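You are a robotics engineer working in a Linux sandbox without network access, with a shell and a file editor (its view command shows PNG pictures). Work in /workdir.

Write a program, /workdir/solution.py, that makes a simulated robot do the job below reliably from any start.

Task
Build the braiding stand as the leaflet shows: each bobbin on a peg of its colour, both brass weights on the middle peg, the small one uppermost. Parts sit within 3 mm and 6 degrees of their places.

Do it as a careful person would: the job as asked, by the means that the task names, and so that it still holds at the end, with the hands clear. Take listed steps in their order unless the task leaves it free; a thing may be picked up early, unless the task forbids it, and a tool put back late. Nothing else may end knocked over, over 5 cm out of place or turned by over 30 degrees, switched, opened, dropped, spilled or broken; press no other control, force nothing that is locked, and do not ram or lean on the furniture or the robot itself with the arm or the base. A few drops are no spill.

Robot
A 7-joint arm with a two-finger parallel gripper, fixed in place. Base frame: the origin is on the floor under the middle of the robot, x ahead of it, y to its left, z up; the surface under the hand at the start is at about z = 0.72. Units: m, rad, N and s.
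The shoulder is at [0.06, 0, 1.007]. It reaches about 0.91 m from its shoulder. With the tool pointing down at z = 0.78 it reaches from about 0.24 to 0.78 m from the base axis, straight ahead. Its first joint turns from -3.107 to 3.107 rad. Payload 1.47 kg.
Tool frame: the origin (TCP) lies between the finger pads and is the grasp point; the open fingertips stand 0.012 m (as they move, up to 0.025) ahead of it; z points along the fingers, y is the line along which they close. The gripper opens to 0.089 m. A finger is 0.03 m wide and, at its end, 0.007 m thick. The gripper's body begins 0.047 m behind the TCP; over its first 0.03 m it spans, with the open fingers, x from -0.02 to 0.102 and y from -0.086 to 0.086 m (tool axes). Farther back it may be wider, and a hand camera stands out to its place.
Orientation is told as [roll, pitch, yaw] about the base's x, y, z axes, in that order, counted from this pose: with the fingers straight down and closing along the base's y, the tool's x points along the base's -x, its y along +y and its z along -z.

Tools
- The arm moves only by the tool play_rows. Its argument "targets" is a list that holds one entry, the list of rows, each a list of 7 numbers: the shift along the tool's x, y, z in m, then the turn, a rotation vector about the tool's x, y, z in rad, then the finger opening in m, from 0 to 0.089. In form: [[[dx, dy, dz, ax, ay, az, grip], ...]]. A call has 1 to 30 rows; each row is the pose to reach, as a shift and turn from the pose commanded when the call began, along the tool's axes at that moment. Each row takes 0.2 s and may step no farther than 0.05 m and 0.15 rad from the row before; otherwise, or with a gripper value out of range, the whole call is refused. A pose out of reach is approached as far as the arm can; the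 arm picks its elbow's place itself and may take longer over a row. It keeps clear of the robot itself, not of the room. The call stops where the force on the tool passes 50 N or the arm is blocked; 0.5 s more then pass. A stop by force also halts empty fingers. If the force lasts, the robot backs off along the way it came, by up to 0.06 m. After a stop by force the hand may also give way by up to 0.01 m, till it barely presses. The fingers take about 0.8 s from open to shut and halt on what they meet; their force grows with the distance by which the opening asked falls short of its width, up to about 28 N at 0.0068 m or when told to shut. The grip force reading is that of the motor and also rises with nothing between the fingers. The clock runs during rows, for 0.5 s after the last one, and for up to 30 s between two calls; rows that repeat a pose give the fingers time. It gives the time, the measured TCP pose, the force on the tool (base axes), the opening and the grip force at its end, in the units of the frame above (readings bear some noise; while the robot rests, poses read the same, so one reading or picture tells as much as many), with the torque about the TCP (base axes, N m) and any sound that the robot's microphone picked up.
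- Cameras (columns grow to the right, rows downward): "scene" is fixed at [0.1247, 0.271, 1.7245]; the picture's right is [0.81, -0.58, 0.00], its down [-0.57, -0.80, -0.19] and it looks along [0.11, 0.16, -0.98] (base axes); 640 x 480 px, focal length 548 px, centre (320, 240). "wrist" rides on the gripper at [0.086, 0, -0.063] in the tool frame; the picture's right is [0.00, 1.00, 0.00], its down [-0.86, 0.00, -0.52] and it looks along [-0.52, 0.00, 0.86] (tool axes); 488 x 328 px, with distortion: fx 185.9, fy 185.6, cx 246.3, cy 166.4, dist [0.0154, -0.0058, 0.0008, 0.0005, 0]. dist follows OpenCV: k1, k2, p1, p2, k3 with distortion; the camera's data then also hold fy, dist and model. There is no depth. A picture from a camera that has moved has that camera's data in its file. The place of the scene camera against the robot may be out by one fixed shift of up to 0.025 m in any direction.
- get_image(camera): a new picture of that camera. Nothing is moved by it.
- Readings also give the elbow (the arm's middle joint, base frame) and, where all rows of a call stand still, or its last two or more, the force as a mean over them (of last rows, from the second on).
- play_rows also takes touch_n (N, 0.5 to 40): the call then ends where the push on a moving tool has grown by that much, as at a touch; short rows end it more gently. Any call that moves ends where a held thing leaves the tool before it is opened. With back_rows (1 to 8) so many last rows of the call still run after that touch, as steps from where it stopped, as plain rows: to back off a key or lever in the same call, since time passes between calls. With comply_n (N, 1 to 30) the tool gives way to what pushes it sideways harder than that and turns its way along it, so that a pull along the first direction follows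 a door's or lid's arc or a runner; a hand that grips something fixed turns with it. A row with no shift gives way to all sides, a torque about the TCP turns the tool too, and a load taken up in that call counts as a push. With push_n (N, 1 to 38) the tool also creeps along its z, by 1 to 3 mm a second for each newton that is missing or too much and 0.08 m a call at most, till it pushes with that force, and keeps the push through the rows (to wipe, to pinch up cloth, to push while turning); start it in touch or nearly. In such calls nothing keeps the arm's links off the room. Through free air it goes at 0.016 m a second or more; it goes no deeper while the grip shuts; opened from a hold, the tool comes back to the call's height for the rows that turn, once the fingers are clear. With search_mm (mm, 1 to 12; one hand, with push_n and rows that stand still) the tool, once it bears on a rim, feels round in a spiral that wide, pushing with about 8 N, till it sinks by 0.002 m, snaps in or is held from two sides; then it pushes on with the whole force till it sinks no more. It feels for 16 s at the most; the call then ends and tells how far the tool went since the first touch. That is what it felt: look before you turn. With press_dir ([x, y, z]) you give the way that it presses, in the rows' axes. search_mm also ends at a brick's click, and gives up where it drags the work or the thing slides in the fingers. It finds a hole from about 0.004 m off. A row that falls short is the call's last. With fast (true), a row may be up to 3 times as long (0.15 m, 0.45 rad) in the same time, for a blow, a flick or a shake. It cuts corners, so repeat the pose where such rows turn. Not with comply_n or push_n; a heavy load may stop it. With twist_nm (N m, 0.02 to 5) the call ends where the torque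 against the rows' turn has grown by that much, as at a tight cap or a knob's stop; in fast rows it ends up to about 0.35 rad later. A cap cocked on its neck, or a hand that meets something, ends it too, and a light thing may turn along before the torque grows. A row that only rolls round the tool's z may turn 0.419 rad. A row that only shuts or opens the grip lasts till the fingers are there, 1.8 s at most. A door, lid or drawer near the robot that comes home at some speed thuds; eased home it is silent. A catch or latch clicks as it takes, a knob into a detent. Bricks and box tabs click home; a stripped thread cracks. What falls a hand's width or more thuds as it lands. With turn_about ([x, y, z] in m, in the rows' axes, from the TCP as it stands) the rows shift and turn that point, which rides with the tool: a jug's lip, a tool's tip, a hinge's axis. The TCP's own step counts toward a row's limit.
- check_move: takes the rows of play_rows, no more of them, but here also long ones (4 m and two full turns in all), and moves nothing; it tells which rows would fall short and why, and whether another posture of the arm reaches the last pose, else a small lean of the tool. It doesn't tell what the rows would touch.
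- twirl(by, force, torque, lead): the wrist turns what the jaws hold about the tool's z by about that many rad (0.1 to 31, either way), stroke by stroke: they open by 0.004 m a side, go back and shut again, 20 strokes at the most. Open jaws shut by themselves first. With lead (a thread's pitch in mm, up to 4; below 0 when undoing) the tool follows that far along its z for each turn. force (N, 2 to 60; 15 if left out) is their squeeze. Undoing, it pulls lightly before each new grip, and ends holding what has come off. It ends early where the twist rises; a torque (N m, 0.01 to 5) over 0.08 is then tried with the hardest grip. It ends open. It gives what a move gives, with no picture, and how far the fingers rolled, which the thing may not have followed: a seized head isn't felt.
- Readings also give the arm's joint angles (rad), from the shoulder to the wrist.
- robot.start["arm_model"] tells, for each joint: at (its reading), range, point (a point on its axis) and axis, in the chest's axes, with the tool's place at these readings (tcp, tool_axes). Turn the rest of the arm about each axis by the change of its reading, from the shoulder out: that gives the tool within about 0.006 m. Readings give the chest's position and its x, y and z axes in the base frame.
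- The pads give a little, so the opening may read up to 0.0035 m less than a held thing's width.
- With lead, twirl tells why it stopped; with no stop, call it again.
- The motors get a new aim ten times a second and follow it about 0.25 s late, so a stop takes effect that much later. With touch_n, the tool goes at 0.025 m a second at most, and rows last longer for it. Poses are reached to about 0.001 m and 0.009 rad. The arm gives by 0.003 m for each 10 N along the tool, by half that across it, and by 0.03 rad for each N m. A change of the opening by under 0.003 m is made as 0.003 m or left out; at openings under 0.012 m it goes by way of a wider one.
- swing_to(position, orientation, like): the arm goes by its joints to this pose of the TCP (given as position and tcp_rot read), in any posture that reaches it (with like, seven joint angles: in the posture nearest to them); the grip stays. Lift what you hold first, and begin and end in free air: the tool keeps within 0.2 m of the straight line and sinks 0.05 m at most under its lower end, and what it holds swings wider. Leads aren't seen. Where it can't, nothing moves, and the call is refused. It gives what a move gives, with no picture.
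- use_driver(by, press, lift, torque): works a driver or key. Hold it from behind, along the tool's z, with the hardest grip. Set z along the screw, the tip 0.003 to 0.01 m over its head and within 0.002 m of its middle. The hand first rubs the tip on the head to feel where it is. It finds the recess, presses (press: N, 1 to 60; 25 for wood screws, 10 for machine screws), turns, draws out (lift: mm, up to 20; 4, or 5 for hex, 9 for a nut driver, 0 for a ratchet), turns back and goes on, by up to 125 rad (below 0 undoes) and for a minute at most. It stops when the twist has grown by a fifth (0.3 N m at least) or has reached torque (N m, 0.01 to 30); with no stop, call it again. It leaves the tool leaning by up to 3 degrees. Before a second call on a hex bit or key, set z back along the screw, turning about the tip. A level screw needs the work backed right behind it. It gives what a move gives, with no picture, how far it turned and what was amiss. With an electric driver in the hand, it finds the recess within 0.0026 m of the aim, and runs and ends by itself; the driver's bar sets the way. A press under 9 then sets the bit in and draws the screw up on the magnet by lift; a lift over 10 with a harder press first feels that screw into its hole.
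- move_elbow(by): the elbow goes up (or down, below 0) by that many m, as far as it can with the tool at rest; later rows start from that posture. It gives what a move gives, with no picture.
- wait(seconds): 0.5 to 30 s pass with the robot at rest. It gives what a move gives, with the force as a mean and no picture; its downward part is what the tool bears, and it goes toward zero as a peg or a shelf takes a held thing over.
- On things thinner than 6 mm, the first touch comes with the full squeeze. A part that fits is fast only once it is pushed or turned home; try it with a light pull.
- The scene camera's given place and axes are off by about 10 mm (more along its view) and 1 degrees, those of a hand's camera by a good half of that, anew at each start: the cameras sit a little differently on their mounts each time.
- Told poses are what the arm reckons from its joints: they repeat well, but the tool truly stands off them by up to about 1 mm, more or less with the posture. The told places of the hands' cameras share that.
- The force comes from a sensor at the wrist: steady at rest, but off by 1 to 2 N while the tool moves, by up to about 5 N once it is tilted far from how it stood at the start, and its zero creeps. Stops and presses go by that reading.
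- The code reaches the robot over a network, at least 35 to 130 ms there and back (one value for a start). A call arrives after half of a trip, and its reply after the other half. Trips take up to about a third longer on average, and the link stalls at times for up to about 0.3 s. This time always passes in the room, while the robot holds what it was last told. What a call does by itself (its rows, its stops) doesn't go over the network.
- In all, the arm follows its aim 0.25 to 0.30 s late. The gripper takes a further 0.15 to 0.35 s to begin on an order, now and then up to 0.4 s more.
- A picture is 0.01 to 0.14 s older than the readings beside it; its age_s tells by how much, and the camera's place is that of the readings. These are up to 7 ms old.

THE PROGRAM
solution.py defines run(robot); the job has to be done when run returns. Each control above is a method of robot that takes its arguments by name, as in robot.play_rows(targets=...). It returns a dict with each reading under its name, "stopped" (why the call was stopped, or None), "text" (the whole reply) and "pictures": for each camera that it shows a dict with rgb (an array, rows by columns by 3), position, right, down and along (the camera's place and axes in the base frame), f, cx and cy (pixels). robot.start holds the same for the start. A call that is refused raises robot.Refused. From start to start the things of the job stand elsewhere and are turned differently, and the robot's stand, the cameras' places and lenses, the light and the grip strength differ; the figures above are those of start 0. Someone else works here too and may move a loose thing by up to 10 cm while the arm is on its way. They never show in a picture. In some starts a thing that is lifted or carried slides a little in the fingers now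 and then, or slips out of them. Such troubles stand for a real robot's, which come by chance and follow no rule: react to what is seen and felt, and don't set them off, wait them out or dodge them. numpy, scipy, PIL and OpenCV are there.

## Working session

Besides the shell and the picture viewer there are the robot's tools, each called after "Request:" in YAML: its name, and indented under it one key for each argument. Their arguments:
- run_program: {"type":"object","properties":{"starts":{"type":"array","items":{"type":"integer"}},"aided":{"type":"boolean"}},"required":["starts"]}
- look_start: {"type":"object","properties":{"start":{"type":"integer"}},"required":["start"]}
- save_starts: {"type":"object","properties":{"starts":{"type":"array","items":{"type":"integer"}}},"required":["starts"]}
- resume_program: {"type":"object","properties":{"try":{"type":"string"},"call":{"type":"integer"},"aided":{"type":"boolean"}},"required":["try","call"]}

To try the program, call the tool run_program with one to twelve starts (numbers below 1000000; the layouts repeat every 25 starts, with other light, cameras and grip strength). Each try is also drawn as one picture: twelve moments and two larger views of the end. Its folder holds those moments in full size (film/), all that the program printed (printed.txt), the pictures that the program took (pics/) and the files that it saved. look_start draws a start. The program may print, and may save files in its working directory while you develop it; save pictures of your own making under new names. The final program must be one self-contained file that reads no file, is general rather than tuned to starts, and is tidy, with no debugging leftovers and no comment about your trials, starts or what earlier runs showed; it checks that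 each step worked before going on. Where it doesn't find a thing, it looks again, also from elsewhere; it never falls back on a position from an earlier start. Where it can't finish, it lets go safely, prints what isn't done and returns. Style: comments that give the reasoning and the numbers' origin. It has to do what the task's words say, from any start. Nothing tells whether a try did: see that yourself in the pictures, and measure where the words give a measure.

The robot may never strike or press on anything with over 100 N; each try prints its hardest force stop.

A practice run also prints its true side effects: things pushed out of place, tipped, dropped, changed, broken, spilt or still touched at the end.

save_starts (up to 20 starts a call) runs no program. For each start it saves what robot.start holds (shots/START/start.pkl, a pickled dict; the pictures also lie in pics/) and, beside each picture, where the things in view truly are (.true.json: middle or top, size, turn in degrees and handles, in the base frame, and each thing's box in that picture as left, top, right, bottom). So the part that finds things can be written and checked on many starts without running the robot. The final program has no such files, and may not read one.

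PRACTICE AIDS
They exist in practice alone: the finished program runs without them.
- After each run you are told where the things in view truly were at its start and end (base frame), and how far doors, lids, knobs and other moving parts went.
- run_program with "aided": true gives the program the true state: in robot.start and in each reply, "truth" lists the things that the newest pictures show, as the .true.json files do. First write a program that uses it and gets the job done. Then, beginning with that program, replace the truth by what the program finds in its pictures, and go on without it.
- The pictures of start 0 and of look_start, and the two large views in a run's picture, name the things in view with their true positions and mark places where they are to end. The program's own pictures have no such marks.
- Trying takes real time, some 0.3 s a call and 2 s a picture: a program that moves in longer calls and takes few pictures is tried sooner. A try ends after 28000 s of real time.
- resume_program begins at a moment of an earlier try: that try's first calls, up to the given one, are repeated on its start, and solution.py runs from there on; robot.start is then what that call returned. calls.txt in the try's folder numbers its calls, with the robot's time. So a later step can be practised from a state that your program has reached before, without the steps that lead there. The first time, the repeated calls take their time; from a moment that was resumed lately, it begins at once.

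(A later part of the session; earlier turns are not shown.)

```bash
cd /workdir && ls && wc -l src/*.py && cat rep.sh && cat src/a_head.py src/b_shapes.py
```

```text
arm0.py
arm1.py
build.sh
cal.pkl
cal0.pkl
dev.py
final.py
geo.pkl
geo.py
mont.py
pics
rep.sh
runs
shots
show.py
solution.py
src
start0
t1.py
t10.py
t11.py
t2.py
t3.py
t4.py
t5.py
t6.py
t7.py
t8.py
t9.py
tr.py
v
vis0.py
   88 src/a_head.py
  123 src/b_shapes.py
  160 src/c2_find.py
  154 src/c_view.py
   26 src/collect.py
  150 src/d_arm.py
  169 src/e_scene.py
  330 src/f_job.py
   63 src/z_dev.py
 1263 total
# usage: rep.sh 013
for d in /workdir/runs/$1_*; do echo "$(basename $d): $(grep REAL $d/dev.txt) homes: $(grep 'HOME' $d/dev.txt | awk '{printf "%s%s%s ", substr($5,1,1), ($4=="True"?"":"!"), ($6=="calls"?$7:$8)}')"; grep -E "PRINT|Error" $d/dev.txt | cut -c1-150; done
"""Build the braiding stand as its leaflet shows.

Order (leaflet): large weight, small weight, eight bobbins, four legs, top.

Everything is found with the wrist camera.  The base is a known pattern, so it
also serves to calibrate that camera's mount.  Each part is measured once more
in the fingers, right over its place, so that errors of the camera and of the
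arm cancel; the last millimetre is felt along the chamfer of the fit.
Lengths are in m, angles in rad, forces in N, all in the robot's base frame.
"""
import itertools
from dataclasses import dataclass, replace

import cv2
import numpy as np
from scipy.spatial.transform import Rotation

UP = np.array([0.0, 0.0, 1.0])
TABLE = 0.72  # height of the table, from the robot's description


class Trouble(Exception):
    """A step did not work as planned."""


# ------------------------------------------------------------------ geometry

def turn(vector):
    return Rotation.from_rotvec(vector).as_matrix()


def turn_between(a, b):
    """Rotation vector (base axes) that takes the axes a to the axes b."""
    return Rotation.from_matrix(b @ a.T).as_rotvec()


def wrap(angle):
    return (angle + np.pi) % (2 * np.pi) - np.pi


def level(angle):
    """The level unit vector of that compass angle."""
    return np.array([np.cos(angle), np.sin(angle), 0.0])


def compass(vector):
    return np.arctan2(vector[1], vector[0])


def apart(a, b):
    """Distance between two points as seen from above."""
    return float(np.hypot(a[0] - b[0], a[1] - b[1]))


def at_height(point, z):
    return np.array([point[0], point[1], z])


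class Pose:
    """A place p and axes R (as columns); a @ b is b, given in a's frame."""

    def __init__(self, p, R=np.eye(3)):
        self.p, self.R = np.array(p, float), np.array(R, float)

    def __matmul__(self, other):
        return Pose(self.p + self.R @ other.p, self.R @ other.R)

    def inverse(self):
        return Pose(-self.R.T @ self.p, self.R.T)

    def out(self, points):
        return np.asarray(points) @ self.R.T + self.p

    def into(self, points):
        return (np.asarray(points) - self.p) @ self.R

    def shifted(self, by):
        return Pose(self.p + by, self.R)

    def nudged(self, step):
        """Shifted by step[:3] and turned by step[3:], both in its own axes."""
        return self @ Pose(step[:3], turn(step[3:]))

    def lean(self):
        """Angle of its z axis from the vertical."""
        return float(np.arccos(np.clip(self.R[2, 2], -1, 1)))




# -------------------------------------------------------------------- shapes
# A shape has its origin in the middle of its underside.  It gives its outline
# as seen from an eye (points and tangents, for the fit to a picture) and the
# distance of points from it (for hidden edges and for the hand's clearance).

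def circle(radius, z, count, centre=(0.0, 0.0)):
    angle = (np.arange(count) + 0.5) * 2 * np.pi / count
    out = np.column_stack([np.cos(angle), np.sin(angle), np.zeros(count)])
    return at_height(centre, z) + radius * out, np.cross(UP, out)


def segment(a, b, count):
    along = np.subtract(b, a)
    points = a + along * (np.arange(count)[:, None] + 0.5) / count
    return points, np.tile(along / np.linalg.norm(along), (count, 1))


def joined(curves):
    return tuple(np.vstack(part) for part in zip(*curves))


class Turned:
    """A turned part, the same either way up.

    `half` is its profile, as (radius, height), from the underside to the middle.
    """

    def __init__(self, name, height, half, holes=()):
        self.name, self.height, self.holes = name, height, holes
        self.profile = np.array(half + [(r, height - z) for r, z in reversed(half)])
        self.radius = self.profile[:, 0].max()
        self.half = np.array([self.radius, self.radius, height / 2])
        sides = np.diff(self.profile, axis=0)
        sides /= np.linalg.norm(sides, axis=1, keepdims=True)
        self.normals = np.vstack([(0, -1), sides[:, ::-1] * [1, -1], (0, 1)])

    def outline(self, eye):
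        curves = [circle(r, self.height, 16 if r < 0.01 else 32, at) for at, r in self.holes]
        for (radius, z), below, above in zip(self.profile, self.normals, self.normals[1:]):
            # A rim shows where just one of its two faces is turned to the eye,
            # or both are and they meet in a corner.
            points, tangents = circle(radius, z, int(np.clip(2400 * radius, 16, 80)))
            sight = eye - points
            sight = np.column_stack([(sight * np.cross(tangents, UP)).sum(1), sight[:, 2]])
            faces = (sight @ below > 0).astype(int) + (sight @ above > 0)
            shows = (faces == 1) | ((faces == 2) & (below[0] * above[1] < below[1] * above[0]))
            curves.append((points[shows], tangents[shows]))
        for (radius, bottom), (next_radius, top) in zip(self.profile, self.profile[1:]):
            if radius == next_radius and np.hypot(*eye[:2]) > 2 * radius:
                for side in (-1, 1):
                    foot = radius * level(compass(eye) + side * np.arccos(radius / np.hypot(*eye[:2])))
                    curves.append(segment(foot + bottom * UP, foot + top * UP, int((top - bottom) / 0.006) + 1))
        return joined(curves)

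    def distance(self, points):
        z = points[..., 2]
        out = np.hypot(points[..., 0], points[..., 1]) - np.interp(z, *self.profile.T[::-1])
        return np.maximum(out, np.maximum(-z, z - self.height))


class Block:
    def __init__(self, name, length, width, height):
        self.name, self.height = name, height
        self.half = np.array([length, width, height]) / 2

    def distance(self, points):
        return (np.abs(points - self.half * UP) - self.half).max(-1)


class Board(Block):
    """The stand's base; its outline is the pattern on its upper face."""

    def outline(self, eye):
        corners = [self.half[0] * np.sqrt(2) * level(a) + self.height * UP for a in DIAGONALS]
        return joined([circle(DISC_RADIUS, self.height, 24, peg) for peg in PEGS]
                      + [circle(SOCKET_RADIUS, self.height, 16, at) for at in SOCKETS]
                      + [segment(corners[k - 1], corners[k], 24) for k in range(4)])


@dataclass(eq=False)
class Thing:
    shape: object
    pose: Pose
    colour: np.ndarray = None  # of a bobbin's thread
    pivot: tuple = (0.0, 0.0, 0.0)  # the point, in its own frame, that it would turn about

    def distance(self, points):
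        return self.shape.distance(self.pose.into(points))

    def middle(self):
        return self.pose.out(self.shape.half * UP)

    def bounds(self):
        """The lowest and highest corner of an upright box round it."""
        half = np.abs(self.pose.R) @ self.shape.half
        return self.middle() - half, self.middle() + half

    def nudged(self, steps):
        """Places and axes after shifts steps[..., :3] and turns steps[..., 3:] in its own axes."""
        turns = turn(steps[..., 3:])
        return self.pose.out(steps[..., :3] + self.pivot - turns @ self.pivot), self.pose.R @ turns


# The kit's measures, taken from pictures of its parts.
DIAGONALS = np.pi / 4 + np.arange(4) * np.pi / 2
SOCKETS = [0.0594 * level(a) for a in DIAGONALS]  # the top's holes match them
PEGS = [0.0838 * level(k * np.pi / 2 + side * 0.3674) for k in range(4) for side in (-1, 1)]
DISC_RADIUS, SOCKET_RADIUS, BORE, TENON = 0.0205, 0.006, 0.004, 0.018
PEG_HEIGHT, MIDDLE_PEG_HEIGHT = 0.0215, 0.030  # over the base's face
BASE = Board("base", 0.204, 0.204, 0.024)
LARGE = Turned("large weight", 0.013, [(0.0192, 0), (0.020, 0.0008)], [((0, 0), BORE)])
SMALL = Turned("small weight", 0.013, [(0.0137, 0), (0.0145, 0.0008)], [((0, 0), BORE)])
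BOBBIN = Turned("bobbin", 0.036, [(0.0155, 0), (0.017, 0.0015), (0.017, 0.005), (0.015, 0.005)],
                [((0, 0), BORE)])
LEG = Turned("leg", 0.186, [(0.0046, 0), (0.0058, 0.0012), (0.0058, TENON), (0.0095, TENON)])
TOP = Turned("top", 0.018, [(0.0795, 0), (0.081, 0.0015)],
             [((0, 0), 0.0262)] + [(at, SOCKET_RADIUS) for at in SOCKETS])
PEG = Turned("peg", PEG_HEIGHT, [(BORE, 0)])
MIDDLE_PEG = Turned("peg", MIDDLE_PEG_HEIGHT, [(BORE, 0)])
LEAFLET = Block("leaflet", 0.15, 0.42, 0.31)  # a tent card; its face leans back
LEAFLET_LEAN = 0.5
```

```bash
cd /workdir && cat src/c_view.py src/c2_find.py
```

```text
# ------------------------------------------------------------------ pictures

class View:
    """One wrist picture.  `mount` is the correction to the camera's told place."""

    def __init__(self, picture, tool, opening, mount):
        self.rgb = np.asarray(picture["rgb"], np.float32)
        left, _, right = np.linalg.svd(np.column_stack([picture[k] for k in ("right", "down", "along")]))
        self.told = Pose(picture["position"], left @ right)
        self.focal = np.array([picture["f"], picture.get("fy", picture["f"])])
        self.centre = np.array([picture["cx"], picture["cy"]])
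        self.lens = picture.get("dist", np.zeros(5))
        self.tool, self.opening = tool, opening
        # Logarithms, so that differences don't depend on the light.  The table is
        # greenish; wood and brass are warmer, unless a glare has bleached them.
        self.log = np.log(self.rgb + 8)
        self.hue = self.log - self.log.mean(2, keepdims=True)
        glare = np.clip((self.rgb[..., 0] - 215) / 40, 0, 1)
        self.warmth = self.log[..., 0] - self.log[..., 1] + 0.2 * glare
        self.set_mount(mount)

    def set_mount(self, mount):
        """Also masks the fingers, by a wide margin while the mount is unknown."""
        self.camera = self.told.nudged(mount)
        margin = 0.0015 if mount.any() else 0.008
        mask = np.zeros(self.warmth.shape, np.uint8)
        mask[2:int(0.89 * len(mask)), 2:-2] = 1  # the gripper's body may fill the lowest rows
        tip = tip_ahead(self.opening)
        for side, (near, far) in itertools.product((-1, 1), zip(FINGER, FINGER[1:])):
            corners = [(x, side * (self.opening / 2 + y), tip - back + (margin if back == 0 else 0))
                       for x in (-0.015 - margin, 0.015 + margin)
                       for back, thick in (near, far) for y in (-margin / 2, thick + margin)]
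            hull = cv2.convexHull(self.project(self.tool.out(corners)).round().astype(np.int32))
            cv2.fillConvexPoly(mask, hull, 0)
        self.clear = mask.astype(np.float32)

    def project(self, points, camera=None):
        ray = (camera or self.camera).into(points)
        x, y = np.moveaxis(ray[..., :2] / np.maximum(ray[..., 2:], 1e-3), -1, 0)
        k1, k2, p1, p2, k3 = self.lens
        r2 = np.minimum(x * x + y * y, 4.0)  # the lens model holds only within the picture
        gain = 1 + r2 * (k1 + r2 * (k2 + r2 * k3))
        bent = [x * gain + 2 * p1 * x * y + p2 * (r2 + 2 * x * x),
                y * gain + 2 * p2 * x * y + p1 * (r2 + 2 * y * y)]
        return np.stack(bent, -1) * self.focal + self.centre

    @staticmethod
    def sample(image, pixels, smooth=cv2.INTER_LINEAR):
        grid = pixels.reshape(len(pixels), -1, 2).astype(np.float32)
        values = cv2.remap(image, grid, None, smooth)
        return values.reshape(pixels.shape[:-1] + image.shape[2:])

    def at(self, image, points):
        """The image's values at these points, and whether the points are in sight."""
        pixels = np.clip(self.project(points), -1e4, 1e4)
        return self.sample(image, pixels), self.sample(self.clear, pixels) > 0.99

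    def outline(self, thing, others=()):
        """Those points of the thing's outline that nothing hides, and their tangents."""
        points, tangents = thing.shape.outline(thing.pose.into(self.camera.p))
        world = thing.pose.out(points)
        seen = self.at(self.clear, world)[1]
        sight = self.camera.p - world
        sight /= np.linalg.norm(sight, axis=1, keepdims=True)
        for other in {thing, *others}:
            # Follow the lines of sight through the heights that the other fills.
            low, high = other.bounds()
            ends = np.maximum(([low[2], high[2]] - world[:, 2:]) / np.maximum(sight[:, 2:], 0.1), 0.003)
            first, last = (world + sight * ends[:, [k]] for k in (0, 1))
            near = seen & (np.maximum(first, last) > low).all(1) & (np.minimum(first, last) < high).all(1)
            if near.any():
                gaps = other.distance(np.linspace(first[near], last[near], 24)).min(0)
                seen[near] = gaps > (-0.0007 if other is thing else 0.001)
        return points[seen], tangents[seen]

    def across(self, points, tangents):
        """Pixels of the points, and the outline's unit normals there."""
        pixels = self.project(points)
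        along = self.project(points + 1e-4 * tangents) - pixels
        along /= np.linalg.norm(along, axis=-1, keepdims=True) + 1e-12
        return pixels, along[..., ::-1] * [1, -1]

    def edges(self, points, tangents, reach):
        """The strongest change of colour within `reach` pixels across the outline."""
        pixels, normals = self.across(points, tangents)
        steps = np.arange(-reach - 1.5, reach + 1.51, 0.25)
        line = pixels[:, None] + steps[:, None] * normals[:, None]
        beside = normals[:, None, ::-1] * [1, -1]
        colour = sum(self.sample(self.rgb, line + k * beside, cv2.INTER_CUBIC) for k in (-0.8, 0, 0.8)) / 3
        change = np.linalg.norm(colour[:, 8:] - colour[:, :-8], axis=2)  # over 2 px, the blur's width
        best = change[:, 2:-2].argmax(1) + 2
        before, peak, after = (change[np.arange(len(best)), best + k] for k in (-2, 0, 2))
        offset = steps[best + 4] + 0.25 * (after - before) / np.maximum(2 * peak - before - after, 1e-6)
        found = (peak >= np.maximum(before, after)) & (peak > 10)  # grain stays under 10
        return pixels + offset[:, None] * normals, normals, found


def fit(thing, views, spread, others=(), reaches=(4, 2.5, 1.5, 1.5), mount=None):
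    """Move the thing till its outline lies on the pictures' edges.

    `spread` is how far it may lie from where it was (three shifts, three turns,
    in its own axes).  A `mount` that is given is fitted along with it.
    Returns the share of the outline that is borne out.
    """
    start = replace(thing)
    spread = np.r_[spread, [] if mount is None else [0.01] * 3 + [0.02] * 3] + 1e-7
    step = np.r_[np.zeros(6), [] if mount is None else mount] / spread

    def misses(step, matches):
        step = step * spread
        pose = Pose(*start.nudged(step[:6]))
        return np.concatenate([
            ((view.project(pose.out(points), None if mount is None else view.told.nudged(step[6:]))
              - pixels) * normals).sum(1) for view, points, pixels, normals in matches])

    for reach in reaches:
        matches, total = [], 0
        for view in views:
            points, tangents = view.outline(thing, others)
            if len(points):
                pixels, normals, found = view.edges(thing.pose.out(points), tangents @ thing.pose.R.T, reach)
                matches.append((view, points[found], pixels[found], normals[found]))
                total += len(points)
        if total < 12:
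            return 0.0
        for round_ in range(6):  # Gauss-Newton; weights after Cauchy, so that stray edges count little
            miss = misses(step, matches)
            if round_ == 0:
                slope = np.column_stack([(misses(step + 1e-3 * unit, matches) - miss) / 1e-3
                                         for unit in np.eye(len(step))])
            weighted = slope.T / ((0.2 * reach) ** 2 + miss ** 2)
            step = step - np.linalg.solve(weighted @ slope + np.eye(len(step)), weighted @ miss + step)
        thing.pose = Pose(*start.nudged((step * spread)[:6]))
        if mount is not None:
            mount[:] = (step * spread)[6:]
            for view in views:
                view.set_mount(mount)
    return float((np.abs(misses(step, matches)) < 0.7).sum() / max(total, 40))


def search(thing, views, spread, others=(), count=1500):
    """Move the thing to that pose within `spread` whose outline has most contrast."""
    steps = np.random.default_rng(0).uniform(-1, 1, (count, 6)) * spread
    steps[0] = 0
    (places, axes), score = thing.nudged(steps), np.zeros(count)
    for view in views:
        points, tangents = view.outline(thing, others)
        if len(points):
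            pixels, normals = view.across(points @ axes.swapaxes(1, 2) + places[:, None], tangents @ axes.swapaxes(1, 2))
            change = view.sample(view.log, pixels + 1.5 * normals) - view.sample(view.log, pixels - 1.5 * normals)
            score += (np.linalg.norm(change, axis=-1).clip(0, 0.6) * view.sample(view.clear, pixels)).sum(1)
    thing.pose = Pose(places[score.argmax()], axes[score.argmax()])


# ------------------------------------------------------------ finding things

class Map:
    """A square of the table, cut into cells, onto which pictures are laid."""

    def __init__(self, centre, half, cell):
        self.cell = cell
        steps = np.arange(-half, half + cell / 2, cell)
        self.x, self.y = np.meshgrid(centre[0] + steps, centre[1] + steps)

    def points(self, z):
        return np.dstack([self.x, self.y, np.full_like(self.x, z)])

    def value(self, image, points):
        cells = (points[..., :2] - [self.x[0, 0], self.y[0, 0]]) / self.cell
        column, row = np.moveaxis(np.clip(cells.round().astype(int), 0, len(image) - 1), -1, 0)
        return image[row, column]

    def moved(self, image, by):
        """At each cell, the image's value `by` farther on."""
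        shift = np.float32([[1, 0, -by[0] / self.cell], [0, 1, -by[1] / self.cell]])
        return cv2.warpAffine(image, shift, image.shape[1::-1], borderValue=np.nan)

    def ring_mean(self, image, seen, inner, outer):
        """Mean of what is in sight on a ring round each cell, and the share in sight."""
        steps = np.arange(-np.ceil(outer / self.cell), np.ceil(outer / self.cell) + 1) * self.cell
        radius = np.hypot(*np.meshgrid(steps, steps))
        kernel = np.float32((radius >= inner) & (radius <= outer))
        total, share = (cv2.filter2D(np.float32(part), -1, kernel / kernel.sum(), borderType=cv2.BORDER_CONSTANT)
                        for part in (image * seen, seen))
        return total / np.maximum(share, 1e-3), share

    def peaks(self, score, least, gap, count):
        """The highest places of the score, at least `gap` apart: (point, score)."""
        score, found = score.copy(), []
        while len(found) < count and score.max() > least:
            best = np.unravel_index(score.argmax(), score.shape)
            found.append((np.array([self.x[best], self.y[best], TABLE]), float(score[best])))
            score[np.hypot(self.x - self.x[best], self.y - self.y[best]) < gap] = 0
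        return found


def spot_base(view, count=3):
    """Places of a warm square of the base's size, on cooler ground: likeliest first."""
    area = Map(view.camera.p, 0.5, 0.004)
    warmth, seen = view.at(view.warmth, area.points(TABLE + BASE.height))
    warmth = cv2.GaussianBlur(np.where(seen, warmth.clip(-0.2, 0.3), np.nan), (3, 3), 0)
    half, yaws, scores = BASE.half[0], np.radians(np.arange(0, 90, 4)), []
    for yaw in yaws:
        sides = []
        for axes in (turn((yaw + k * np.pi / 2) * UP) for k in range(4)):
            steps = [area.moved(warmth, axes @ [half - 0.007, y, 0]) - area.moved(warmth, axes @ [half + 0.009, y, 0])
                     for y in (-0.093, -0.07, 0, 0.07, 0.093)]  # between the coloured discs
            sides.append(np.nan_to_num(steps).clip(0, 0.3).mean(0))
        scores.append(np.mean(sides, 0))
    best = np.argmax(scores, 0)
    return [Thing(BASE, Pose(point, turn(yaws[area.value(best, point)] * UP)))
            for point, _ in area.peaks(np.max(scores, 0), 0.12, 0.03, count)]


def spot_discs(shape, views, area, count):
    """Places where pictures agree on a warm, round face of that size with a dark hole."""
    hole, scores, weights = shape.holes[0][1], [], []
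    for view in views:
        points = area.points(TABLE + shape.height + (0.012 if shape is TOP else 0))  # it lies on a block
        warmth, seen = view.at(view.warmth, points)
        light = view.at(view.log[..., 0], points)[0]
        face, share = area.ring_mean(warmth, seen, hole + 0.002, shape.radius - 0.002)
        round_it = area.ring_mean(warmth, seen, shape.radius + 0.002, shape.radius + 0.007)[0]
        in_hole, hole_share = area.ring_mean(light, seen, 0, 0.6 * hole)
        dark = area.ring_mean(light, seen, hole + 0.002, min(3 * hole, shape.radius))[0] - in_hole
        scores.append(np.sqrt(np.clip((face - round_it) / 0.25, 0, 1) * np.clip(dark / 0.6, 0, 1)))
        # Near, steep views count most.
        steep = (view.camera.p[2] - TABLE) / np.linalg.norm(points - view.camera.p, axis=-1)
        weights.append((np.minimum(share, hole_share) > 0.6) * steep ** 3)
    score = np.sum(np.multiply(scores, weights), 0) / np.maximum(np.sum(weights, 0), 0.3)
    return area.peaks(score, 0.2, 1.5 * shape.radius, count)


def spot_legs(views, area, count):
    """Places where pictures agree on an upright, warm bar of a leg's width."""
    total, weight = 0, 0
    for view in views:
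        side = np.cross(UP, area.points(0) - view.camera.p)
        side *= 1.8 * LEG.radius / (np.linalg.norm(side, axis=-1, keepdims=True) + 1e-9)
        for z in TABLE + np.linspace(0.04, 0.17, 8):
            (left, _), (middle, seen), (right, _) = (
                view.at(view.warmth, area.points(z) + k * side) for k in (-1, 0, 1))
            total = total + seen * np.clip((middle - (left + right) / 2) / 0.25, 0, 1)
            weight = weight + seen
    return area.peaks(total / np.maximum(weight, 16), 0.2, 0.025, count)


def spot_leaflet(views, base, azimuth):
    """The leaflet by its foot: a line of its width, white behind, beyond the base."""
    ahead, along = np.meshgrid(np.arange(0.11, 0.45, 0.003), np.arange(-0.5, 0.5, 0.003))
    best = (None, 0.25)
    for facing in azimuth + np.radians(np.arange(-45, 46, 2)):
        axes = turn(facing * UP)
        points = Pose(base.pose.p, axes).out(np.dstack([ahead, along, 0 * ahead]))
        total, count = 0, 0
        for view in views:
            light, seen = view.at(view.log[..., 0], points)
            both = seen & np.roll(seen, 2, 1) & np.roll(seen, -2, 1)
            total = total + both * np.clip(np.roll(light, -2, 1) - np.roll(light, 2, 1), 0, 0.7)
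            count = count + both
        step = np.float32(total / np.maximum(count, 1))
        score = cv2.blur(step, (1, int(2 * LEAFLET.half[1] / 0.003)))[:, 2:-2]
        if score.max() > best[1]:
            foot = points[:, 2:-2][np.unravel_index(score.argmax(), score.shape)]
            face = Pose(foot, axes @ turn([0, LEAFLET_LEAN, 0]))
            best = (Thing(LEAFLET, face @ Pose([LEAFLET.half[0] - 0.005, 0, 0])), score.max())
    return best[0]


def colour_at(views, points):
    """The hue at these points, as a unit vector; None if they are out of sight."""
    hues = np.vstack([hue[seen] for hue, seen in (view.at(view.hue, points(view)) for view in views)])
    if len(hues) < 3:
        return None
    hue = np.median(hues, 0)
    return hue / np.linalg.norm(hue)


def thread_colour(bobbin, views):
    def in_sight(view):
        """Points on the side towards the eye, from which the way to it passes the flange."""
        eye = bobbin.pose.into(view.camera.p)
        points = np.array([0.015 * level(compass(eye) + a) + z * UP
                           for a in (-0.4, 0, 0.4) for z in np.arange(0.008, 0.028, 0.003)])
        at_flange = points + (eye - points) * (0.031 - points[:, 2:]) / (eye[2] - points[:, 2:])
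        free = np.hypot(*at_flange[:, :2].T) > BOBBIN.radius + 0.002
        return bobbin.pose.out(np.where(free[:, None], points, 10 * eye))
    return colour_at(views, in_sight)


class Clutter:
    """Whatever else covers the table, taken to be as high as a gear or a block."""

    HEIGHT = 0.035

    def __init__(self, views, base, known):
        self.area = Map(base.pose.p, 0.6, 0.003)
        points = self.area.points(TABLE)
        hues, seen = map(np.array, zip(*(view.at(view.hue, points) for view in views)))
        near = np.linalg.norm(points - base.pose.p, axis=-1) < 0.25
        around = hues[seen & near & (base.distance(points) > 0.01)]
        table = np.median(around[around[:, 1] > around[:, 0]], 0)
        # A cell is bare if any picture shows the table's hue there.
        like = (np.linalg.norm(hues - table, axis=-1) < 0.13) & (hues[..., 1] > 0.45 * table[1])
        bare = (seen & like).any(0) | ~seen.any(0)
        for thing in known:
            bare |= thing.distance(self.area.points(TABLE + 0.01)) < 0.012
        covered = cv2.morphologyEx(np.uint8(~bare), cv2.MORPH_OPEN, np.ones((4, 4), np.uint8))
        self.gap = cv2.distanceTransform(1 - covered, cv2.DIST_L2, 3) * self.area.cell

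    def distance(self, points):
        return np.maximum(self.area.value(self.gap, points), points[..., 2] - TABLE - self.HEIGHT)
```

```bash
cd /workdir && cat src/d_arm.py src/e_scene.py
```

```text
# ------------------------------------------------------------------- the arm

OPEN = 0.089  # widest opening
PAD = 0.015  # half a finger's width
FINGER = [(0, 0.007), (0.035, 0.013), (0.05, 0.025), (0.075, 0.04)]  # behind its tip: how thick
STRAIGHT_DOWN = np.diag([-1.0, 1.0, -1.0])  # tool axes at roll = pitch = yaw = 0


def tool_axes(heading, tilt):
    """Tool axes with the camera on the side `heading` and the fingers tilted that way."""
    x = np.cos(tilt) * level(heading) + np.sin(tilt) * UP
    z = np.sin(tilt) * level(heading) - np.cos(tilt) * UP
    return np.column_stack([x, np.cross(z, x), z])


def heading_of(axes):
    return compass(axes[:, 1]) + np.pi / 2


def tip_ahead(opening):
    """How far the fingertips stand ahead of the TCP.

    They ride on links of 0.055 m, which gives the stated 0.012 m when open
    and 0.025 m when nearly shut.
    """
    return np.sqrt(0.055 ** 2 - (opening / 2 - 0.009) ** 2) - 0.030


def hand_balls(opening):
    """Balls (x, y, z, radius; tool axes) that fill the hand, its camera and the wrist."""
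    tip, half = tip_ahead(opening), opening / 2
    balls = [(0.086, 0, -0.068, 0.02), (0.07, 0, -0.11, 0.012), (0, 0, -0.067, 0.02),
             (0, 0, -0.19, 0.045), (0, 0, -0.25, 0.06)]
    for side in (-1, 1):
        balls += [(x, side * (half + 0.002 + 0.17 * back), tip - back, 0.005)
                  for x in (-0.01, 0, 0.01) for back in (0.005, 0.017, 0.03)]
        balls += [(0, side * (half + 0.01), tip - 0.05, 0.016),
                  (0, side * max(half + 0.02, 0.04), tip - 0.08, 0.022),
                  (0, side * 0.025, -0.11, 0.04), (0, side * 0.025, -0.15, 0.04)]
    return np.array(balls)


class Arm:
    """Turns poses in the base frame into rows, and keeps the last readings."""

    def __init__(self, robot):
        self.robot = robot
        self.read(robot.start)
        self.aim = self.tool  # the pose last commanded
        self.grip = OPEN
        self.shoulder = np.add(robot.start["chest position"], robot.start["arm_model"]["point"][1])

    def read(self, reply):
        axes = Rotation.from_euler("xyz", reply["tcp_rot"]).as_matrix() @ STRAIGHT_DOWN
        self.tool = Pose(reply["position"], axes)
        self.force = np.array(reply.get("mean force", reply["wrist_force"]), float)
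        self.width = reply["gripper_width"]
        self.joints = np.array(reply["joint angles"])
        self.elbow = np.array(reply["elbow"])

    def rows(self, poses):
        steps = [self.aim.inverse() @ pose for pose in poses]
        return [[*s.p.tolist(), *Rotation.from_matrix(s.R).as_rotvec().tolist(), self.grip]
                for s in steps]

    def play(self, poses, **options):
        """Go through the poses, 30 to a call.  Returns why it stopped, or None."""
        for first in range(0, len(poses), 30):
            part = poses[first:first + 30]
            reply = self.robot.play_rows(targets=[self.rows(part)], **options)
            self.read(reply)
            stopped, way = reply["stopped"], part[-1].p - self.aim.p
            if not stopped:
                self.aim = part[-1]
                continue
            if "row's line" in stopped and way @ way > 0:
                self.aim = self.aim.shifted(way * ((self.tool.p - self.aim.p) @ way) / (way @ way))
            else:
                self.aim = self.tool
            return stopped
        return None

    @staticmethod
    def line(start, goal, step=0.03):
        """Poses on a straight line, within the 0.05 m and 0.15 rad that a row may take."""
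        spin = turn_between(start.R, goal.R)
        count = int(max(np.linalg.norm(goal.p - start.p) / step, np.linalg.norm(spin) / 0.13)) + 1
        return [Pose(start.p + (goal.p - start.p) * k, turn(spin * k) @ start.R)
                for k in np.arange(1, count + 1) / count]

    def shift(self, by, step=0.03, still=0, **options):
        """Shift the commanded pose; two or more still rows give a mean force."""
        goal = self.aim.shifted(by)
        return self.play(self.line(self.aim, goal, step) + [goal] * still, **options)

    def reach(self, goal, step=0.03, still=0, **options):
        """Go straight to goal, making up for how far the tool stands off its aim."""
        self.aim = self.tool
        return self.play(self.line(self.aim, goal, step) + [goal] * still, **options)

        self.grip = float(np.clip(opening, 0.0, OPEN))
        self.play([self.aim])

    def azimuth(self, point):
        return compass(point - self.shoulder)

    def radius(self, point):
        return apart(point, self.shoulder)

    def arc(self, start, goal, bulge=0.0):
        """Poses on an arc round the shoulder, which bulges outwards by that much.

        The last joint's angle is about azimuth less heading and ends at half a
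        turn, so the heading is counted from the azimuth and never passes that.
        """
        def polar(pose):
            azimuth = self.azimuth(pose.p)
            twist = wrap(heading_of(pose.R) - azimuth)
            rest = turn_between(STRAIGHT_DOWN, turn((np.pi - heading_of(pose.R)) * UP) @ pose.R)
            return np.r_[self.radius(pose.p), azimuth, pose.p[2], twist, rest]

        a, b = polar(start), polar(goal)
        if abs(a[3]) > 2 and a[3] * self.joints[6] > 0:
            a[3] -= 2 * np.pi * np.sign(a[3])
        d = b - a
        length = np.linalg.norm([abs(d[0]) + np.pi * abs(bulge), d[1] * (max(a[0], b[0]) + abs(bulge)), d[2]])
        count = int(max(length / 0.03, (abs(d[1] + d[3]) + np.linalg.norm(d[4:])) / 0.12)) + 1
        poses = []
        for share in np.arange(1, count + 1) / count:
            radius, azimuth, z, twist, *rest = a + d * share
            point = self.shoulder + (radius + bulge * np.sin(np.pi * share)) * level(azimuth)
            poses.append(Pose(at_height(point, z), turn((azimuth + twist - np.pi) * UP) @ turn(rest) @ STRAIGHT_DOWN))
        return poses

    def strain(self, tool):
        """A cost that passes 1 as the pose nears the arm's limits.

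        By the arm's model, the last axis meets the wrist 0.247 m behind the TCP
        and 0.076 m beside its centre, which gets 0.649 m from the shoulder.
        Within 0.2 m of the column the arm has to dodge itself.
        """
        span = tool.p - 0.247 * tool.R[:, 2] - self.shoulder
        length = np.linalg.norm(span)
        stretch = length - 0.076 * np.linalg.norm(np.cross(span / length, tool.R[:, 2]))
        twist = abs(wrap(heading_of(tool.R) - compass(span)))
        return (max(0, (stretch - 0.60) / 0.035) ** 4 + max(0, (0.28 - np.hypot(*span[:2])) / 0.08) ** 4
                + 0.04 * twist ** 2 + max(0, (twist - 2.2) / 0.3) ** 4)


# ------------------------------------------------------- the stand and its grips

@dataclass(eq=False)
class Place:
    """Where a part belongs, in the base's frame; its fit begins `lead` higher."""
    shape: Turned
    at: np.ndarray
    lead: float
    colour: np.ndarray = None
    filled: bool = False


def places_in_order():
    face = BASE.height * UP
    return ([Place(LARGE, face, MIDDLE_PEG_HEIGHT),
             Place(SMALL, face + LARGE.height * UP, MIDDLE_PEG_HEIGHT - LARGE.height)]
            + [Place(BOBBIN, face + at, PEG_HEIGHT) for at in PEGS]
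            + [Place(LEG, face + at - TENON * UP, TENON) for at in SOCKETS]
            + [Place(TOP, face + (LEG.height - 2 * TENON) * UP, TENON)])


def alike(pose, shape):
    """The poses in which the shape looks the same as in this one."""
    count = 4 if shape in (BASE, TOP) else 36
    return [pose @ Pose(np.zeros(3), turn(2 * np.pi * k / count * UP)) for k in range(count)]


def grip_width(shape):
    """The top is held by its wall; one finger then rests with both edges in its middle hole."""
    if shape is TOP:
        return TOP.radius - np.sqrt(TOP.holes[0][1] ** 2 - PAD ** 2)
    return 2 * shape.radius


def grips(shape):
    """Ways to hold the shape: (the tool's pose in the shape's frame, a cost)."""
    width = grip_width(shape)
    tip = tip_ahead(width)
    if shape is TOP:  # midway between two holes, the fingertips 2 mm short of its underside
        return [(Pose([0, side * (TOP.radius - width / 2), 0.002 + tip], tool_axes(0, 0)), 0.0) for side in (-1, 1)]
    found = []
    # About 0.4 rad of tilt lets the camera look down on both part and place;
    # more gives reach, less gives room.
    for tilt in (0.1, 0.25, 0.4, 0.55, 0.7, 0.85, 1.0):
        axes = tool_axes(0, tilt)
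        if shape is LEG:  # just under the upper tenon
            point = (LEG.height - TENON - 0.003) * UP
        else:  # as deep as can be: the pads' lowest corner 1.5 mm over the underside
            point = [-0.006, 0, 0.0015] - axes @ [-PAD, 0, tip] if shape is BOBBIN else \
                    [-0.010, 0, 0.0015] - axes @ [-PAD, 0, tip]
        found.append((Pose(point, axes), 4 * (tilt - 0.36) ** 2))
    return found


def part_balls(shape):
    """Balls (x, y, z, radius; its own axes) that fill a carried part."""
    if shape is TOP:
        return np.column_stack([circle(TOP.radius - 0.009, 0.009, 24)[0], np.full(24, 0.009)])
    if shape is LEG:
        return np.array([(0, 0, z, LEG.radius) for z in np.linspace(LEG.radius, LEG.height - LEG.radius, 12)])
    return np.column_stack([circle(shape.radius - 0.006, 0.006, 8)[0], np.full(8, 0.006)])


class Scene:
    """What is known to stand on the table."""

    def __init__(self):
        self.base, self.leaflet, self.clutter = None, None, None
        self.places, self.loose = places_in_order(), []

    def seat(self, place):
        return self.base.pose @ Pose(place.at)

    def built(self):
        """The base, its pegs and the parts that are on it."""
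        face = self.base.pose @ Pose(BASE.height * UP)
        return ([self.base, Thing(MIDDLE_PEG, face)] + [Thing(PEG, face @ Pose(at)) for at in PEGS]
                + [Thing(place.shape, self.seat(place)) for place in self.places if place.filled])

    def things(self):
        return self.built() + self.loose if self.base else []

    def crowding(self, tools, balls, but=None, margin=0.02):
        """A cost for each tool pose: 1 for each thing that the balls graze, steeply more within."""
        centres = np.array([tool.out(balls[:, :3]) for tool in tools])
        gaps = [(thing.distance(centres) - balls[:, 3]).min(1)
                for thing in self.things() + [self.leaflet] if thing and thing is not but]
        bulky = balls[:, 3] > 0.01  # the fingertips are meant to come near the table
        gaps.append((centres[..., 2] - balls[:, 3] - TABLE + margin * ~bulky).min(1))
        cost = (np.maximum(0, 1 - np.array(gaps) / margin) ** 2 + np.maximum(0, np.array(gaps) / -0.001)).sum(0)
        if self.clutter:  # known only roughly, so it counts less
            cost += 0.5 * np.maximum(0, 1 - (self.clutter.distance(centres) - balls[:, 3]).min(1) / 0.01) ** 2
        return cost

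    def follow_base(self, views, held=None):
        """Fit the base anew, as it is loose; returns how well it is borne out."""
        base = replace(self.base)
        share = fit(base, views, [0.003, 0.003, 0, 0, 0, 0.02], self.things()[1:] + [held] * bool(held))
        if share > 0.45:
            self.base.pose = base.pose
        return share

    def follow_legs(self, view, held):
        """Shift the stand's pose to where the legs' upper ends are seen."""
        things, shifts = self.built(), []
        for leg in (thing for thing in things if thing.shape is LEG):
            end = leg.pose.out(LEG.height * UP)
            if fit(leg, [view], [0.001, 0.001, 0, 0.005, 0.005, 0], things + [held]) > 0.5:
                shifts.append(leg.pose.out(LEG.height * UP) - end)
        if len(shifts) > 1:
            self.base.pose = self.base.pose.shifted(np.mean(shifts, 0) * [1, 1, 0])

    def sits(self, place, views, seat):
        """Whether the pictures show the part within 2.5 mm of its place."""
        part = Thing(place.shape, seat)
        # Only the top is large enough for its height to be told from one picture.
        spread = [0.002, 0.002, 0.003, 0.02, 0.02, 0.02] if place.shape is TOP else [0.002, 0.002, 0.0005, 0, 0, 0]
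        share = fit(part, views, spread, self.built())
        return share > 0.45 and np.linalg.norm(part.pose.p - seat.p) < 0.0025 and part.pose.lean() < 0.04

    def recount(self, views):
        """A part that slipped over its place may have fallen home."""
        free = [place for place in self.places if not place.filled]
        for place in free:
            if place.shape is free[0].shape:
                place.filled = self.sits(place, views, self.seat(place))

    def missing(self):
        return sum(not place.filled for place in self.places) - len(self.loose)

    def take_stock(self, views):
        """Find the parts that are still needed; a spot counts if its outline is borne out."""
        centre, built = self.base.pose.p, self.built()
        self.loose = []
        for shape in (TOP, LEG, BOBBIN, LARGE, SMALL):
            wanted = sum(place.shape is shape and not place.filled for place in self.places)
            if not wanted:
                continue
            if shape is LEG:
                spots = spot_legs(views, Map(centre, 0.48, 0.003), 12)
            else:
                spots = spot_discs(shape, views, Map(centre, 0.54, 0.004 if shape is TOP else 0.0015),
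                                   3 if shape is TOP else 40)
            found = []
            for point, _ in spots:
                if all(other.distance(point + 0.012 * UP) > 0.005 for other in [self.base] + self.loose):
                    thing = Thing(shape, Pose(point + REST.get(shape, 0) * UP))
                    found.append((locate(thing, views, built + self.loose), thing))
            found.sort(key=lambda pair: -pair[0])
            self.loose += [thing for share, thing in found[:wanted] if share > (0.3 if shape is LEG else 0.55)]
        for thing in self.loose:
            if thing.shape is BOBBIN:
                thing.colour = thread_colour(thing, views)
        self.clutter = Clutter(views, self.base, built + self.loose)


REST = {LEG: 0.008, TOP: 0.012}  # legs stand in a block, and the top lies on one


def locate(thing, views, others, within=0.004):
    """Fit a part that rests on the table; returns how well it is borne out."""
    if thing.shape is TOP:  # it may lie aslant, half off its block
        search(thing, views, [within + 0.002] * 2 + [0.006, 0.18, 0.18, 0], others)
        search(thing, views, [0, 0, 0, 0, 0, np.pi / 4], others, count=100)
        return fit(thing, views, [0.005, 0.005, 0.005, 0.1, 0.1, 0.05], others)
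    search(thing, views, [within, within, 0, 0, 0, 0], others, count=300)
    return fit(thing, views, [0.003, 0.003, 0, 0, 0, 0], others, reaches=(3, 2, 1.5))
```

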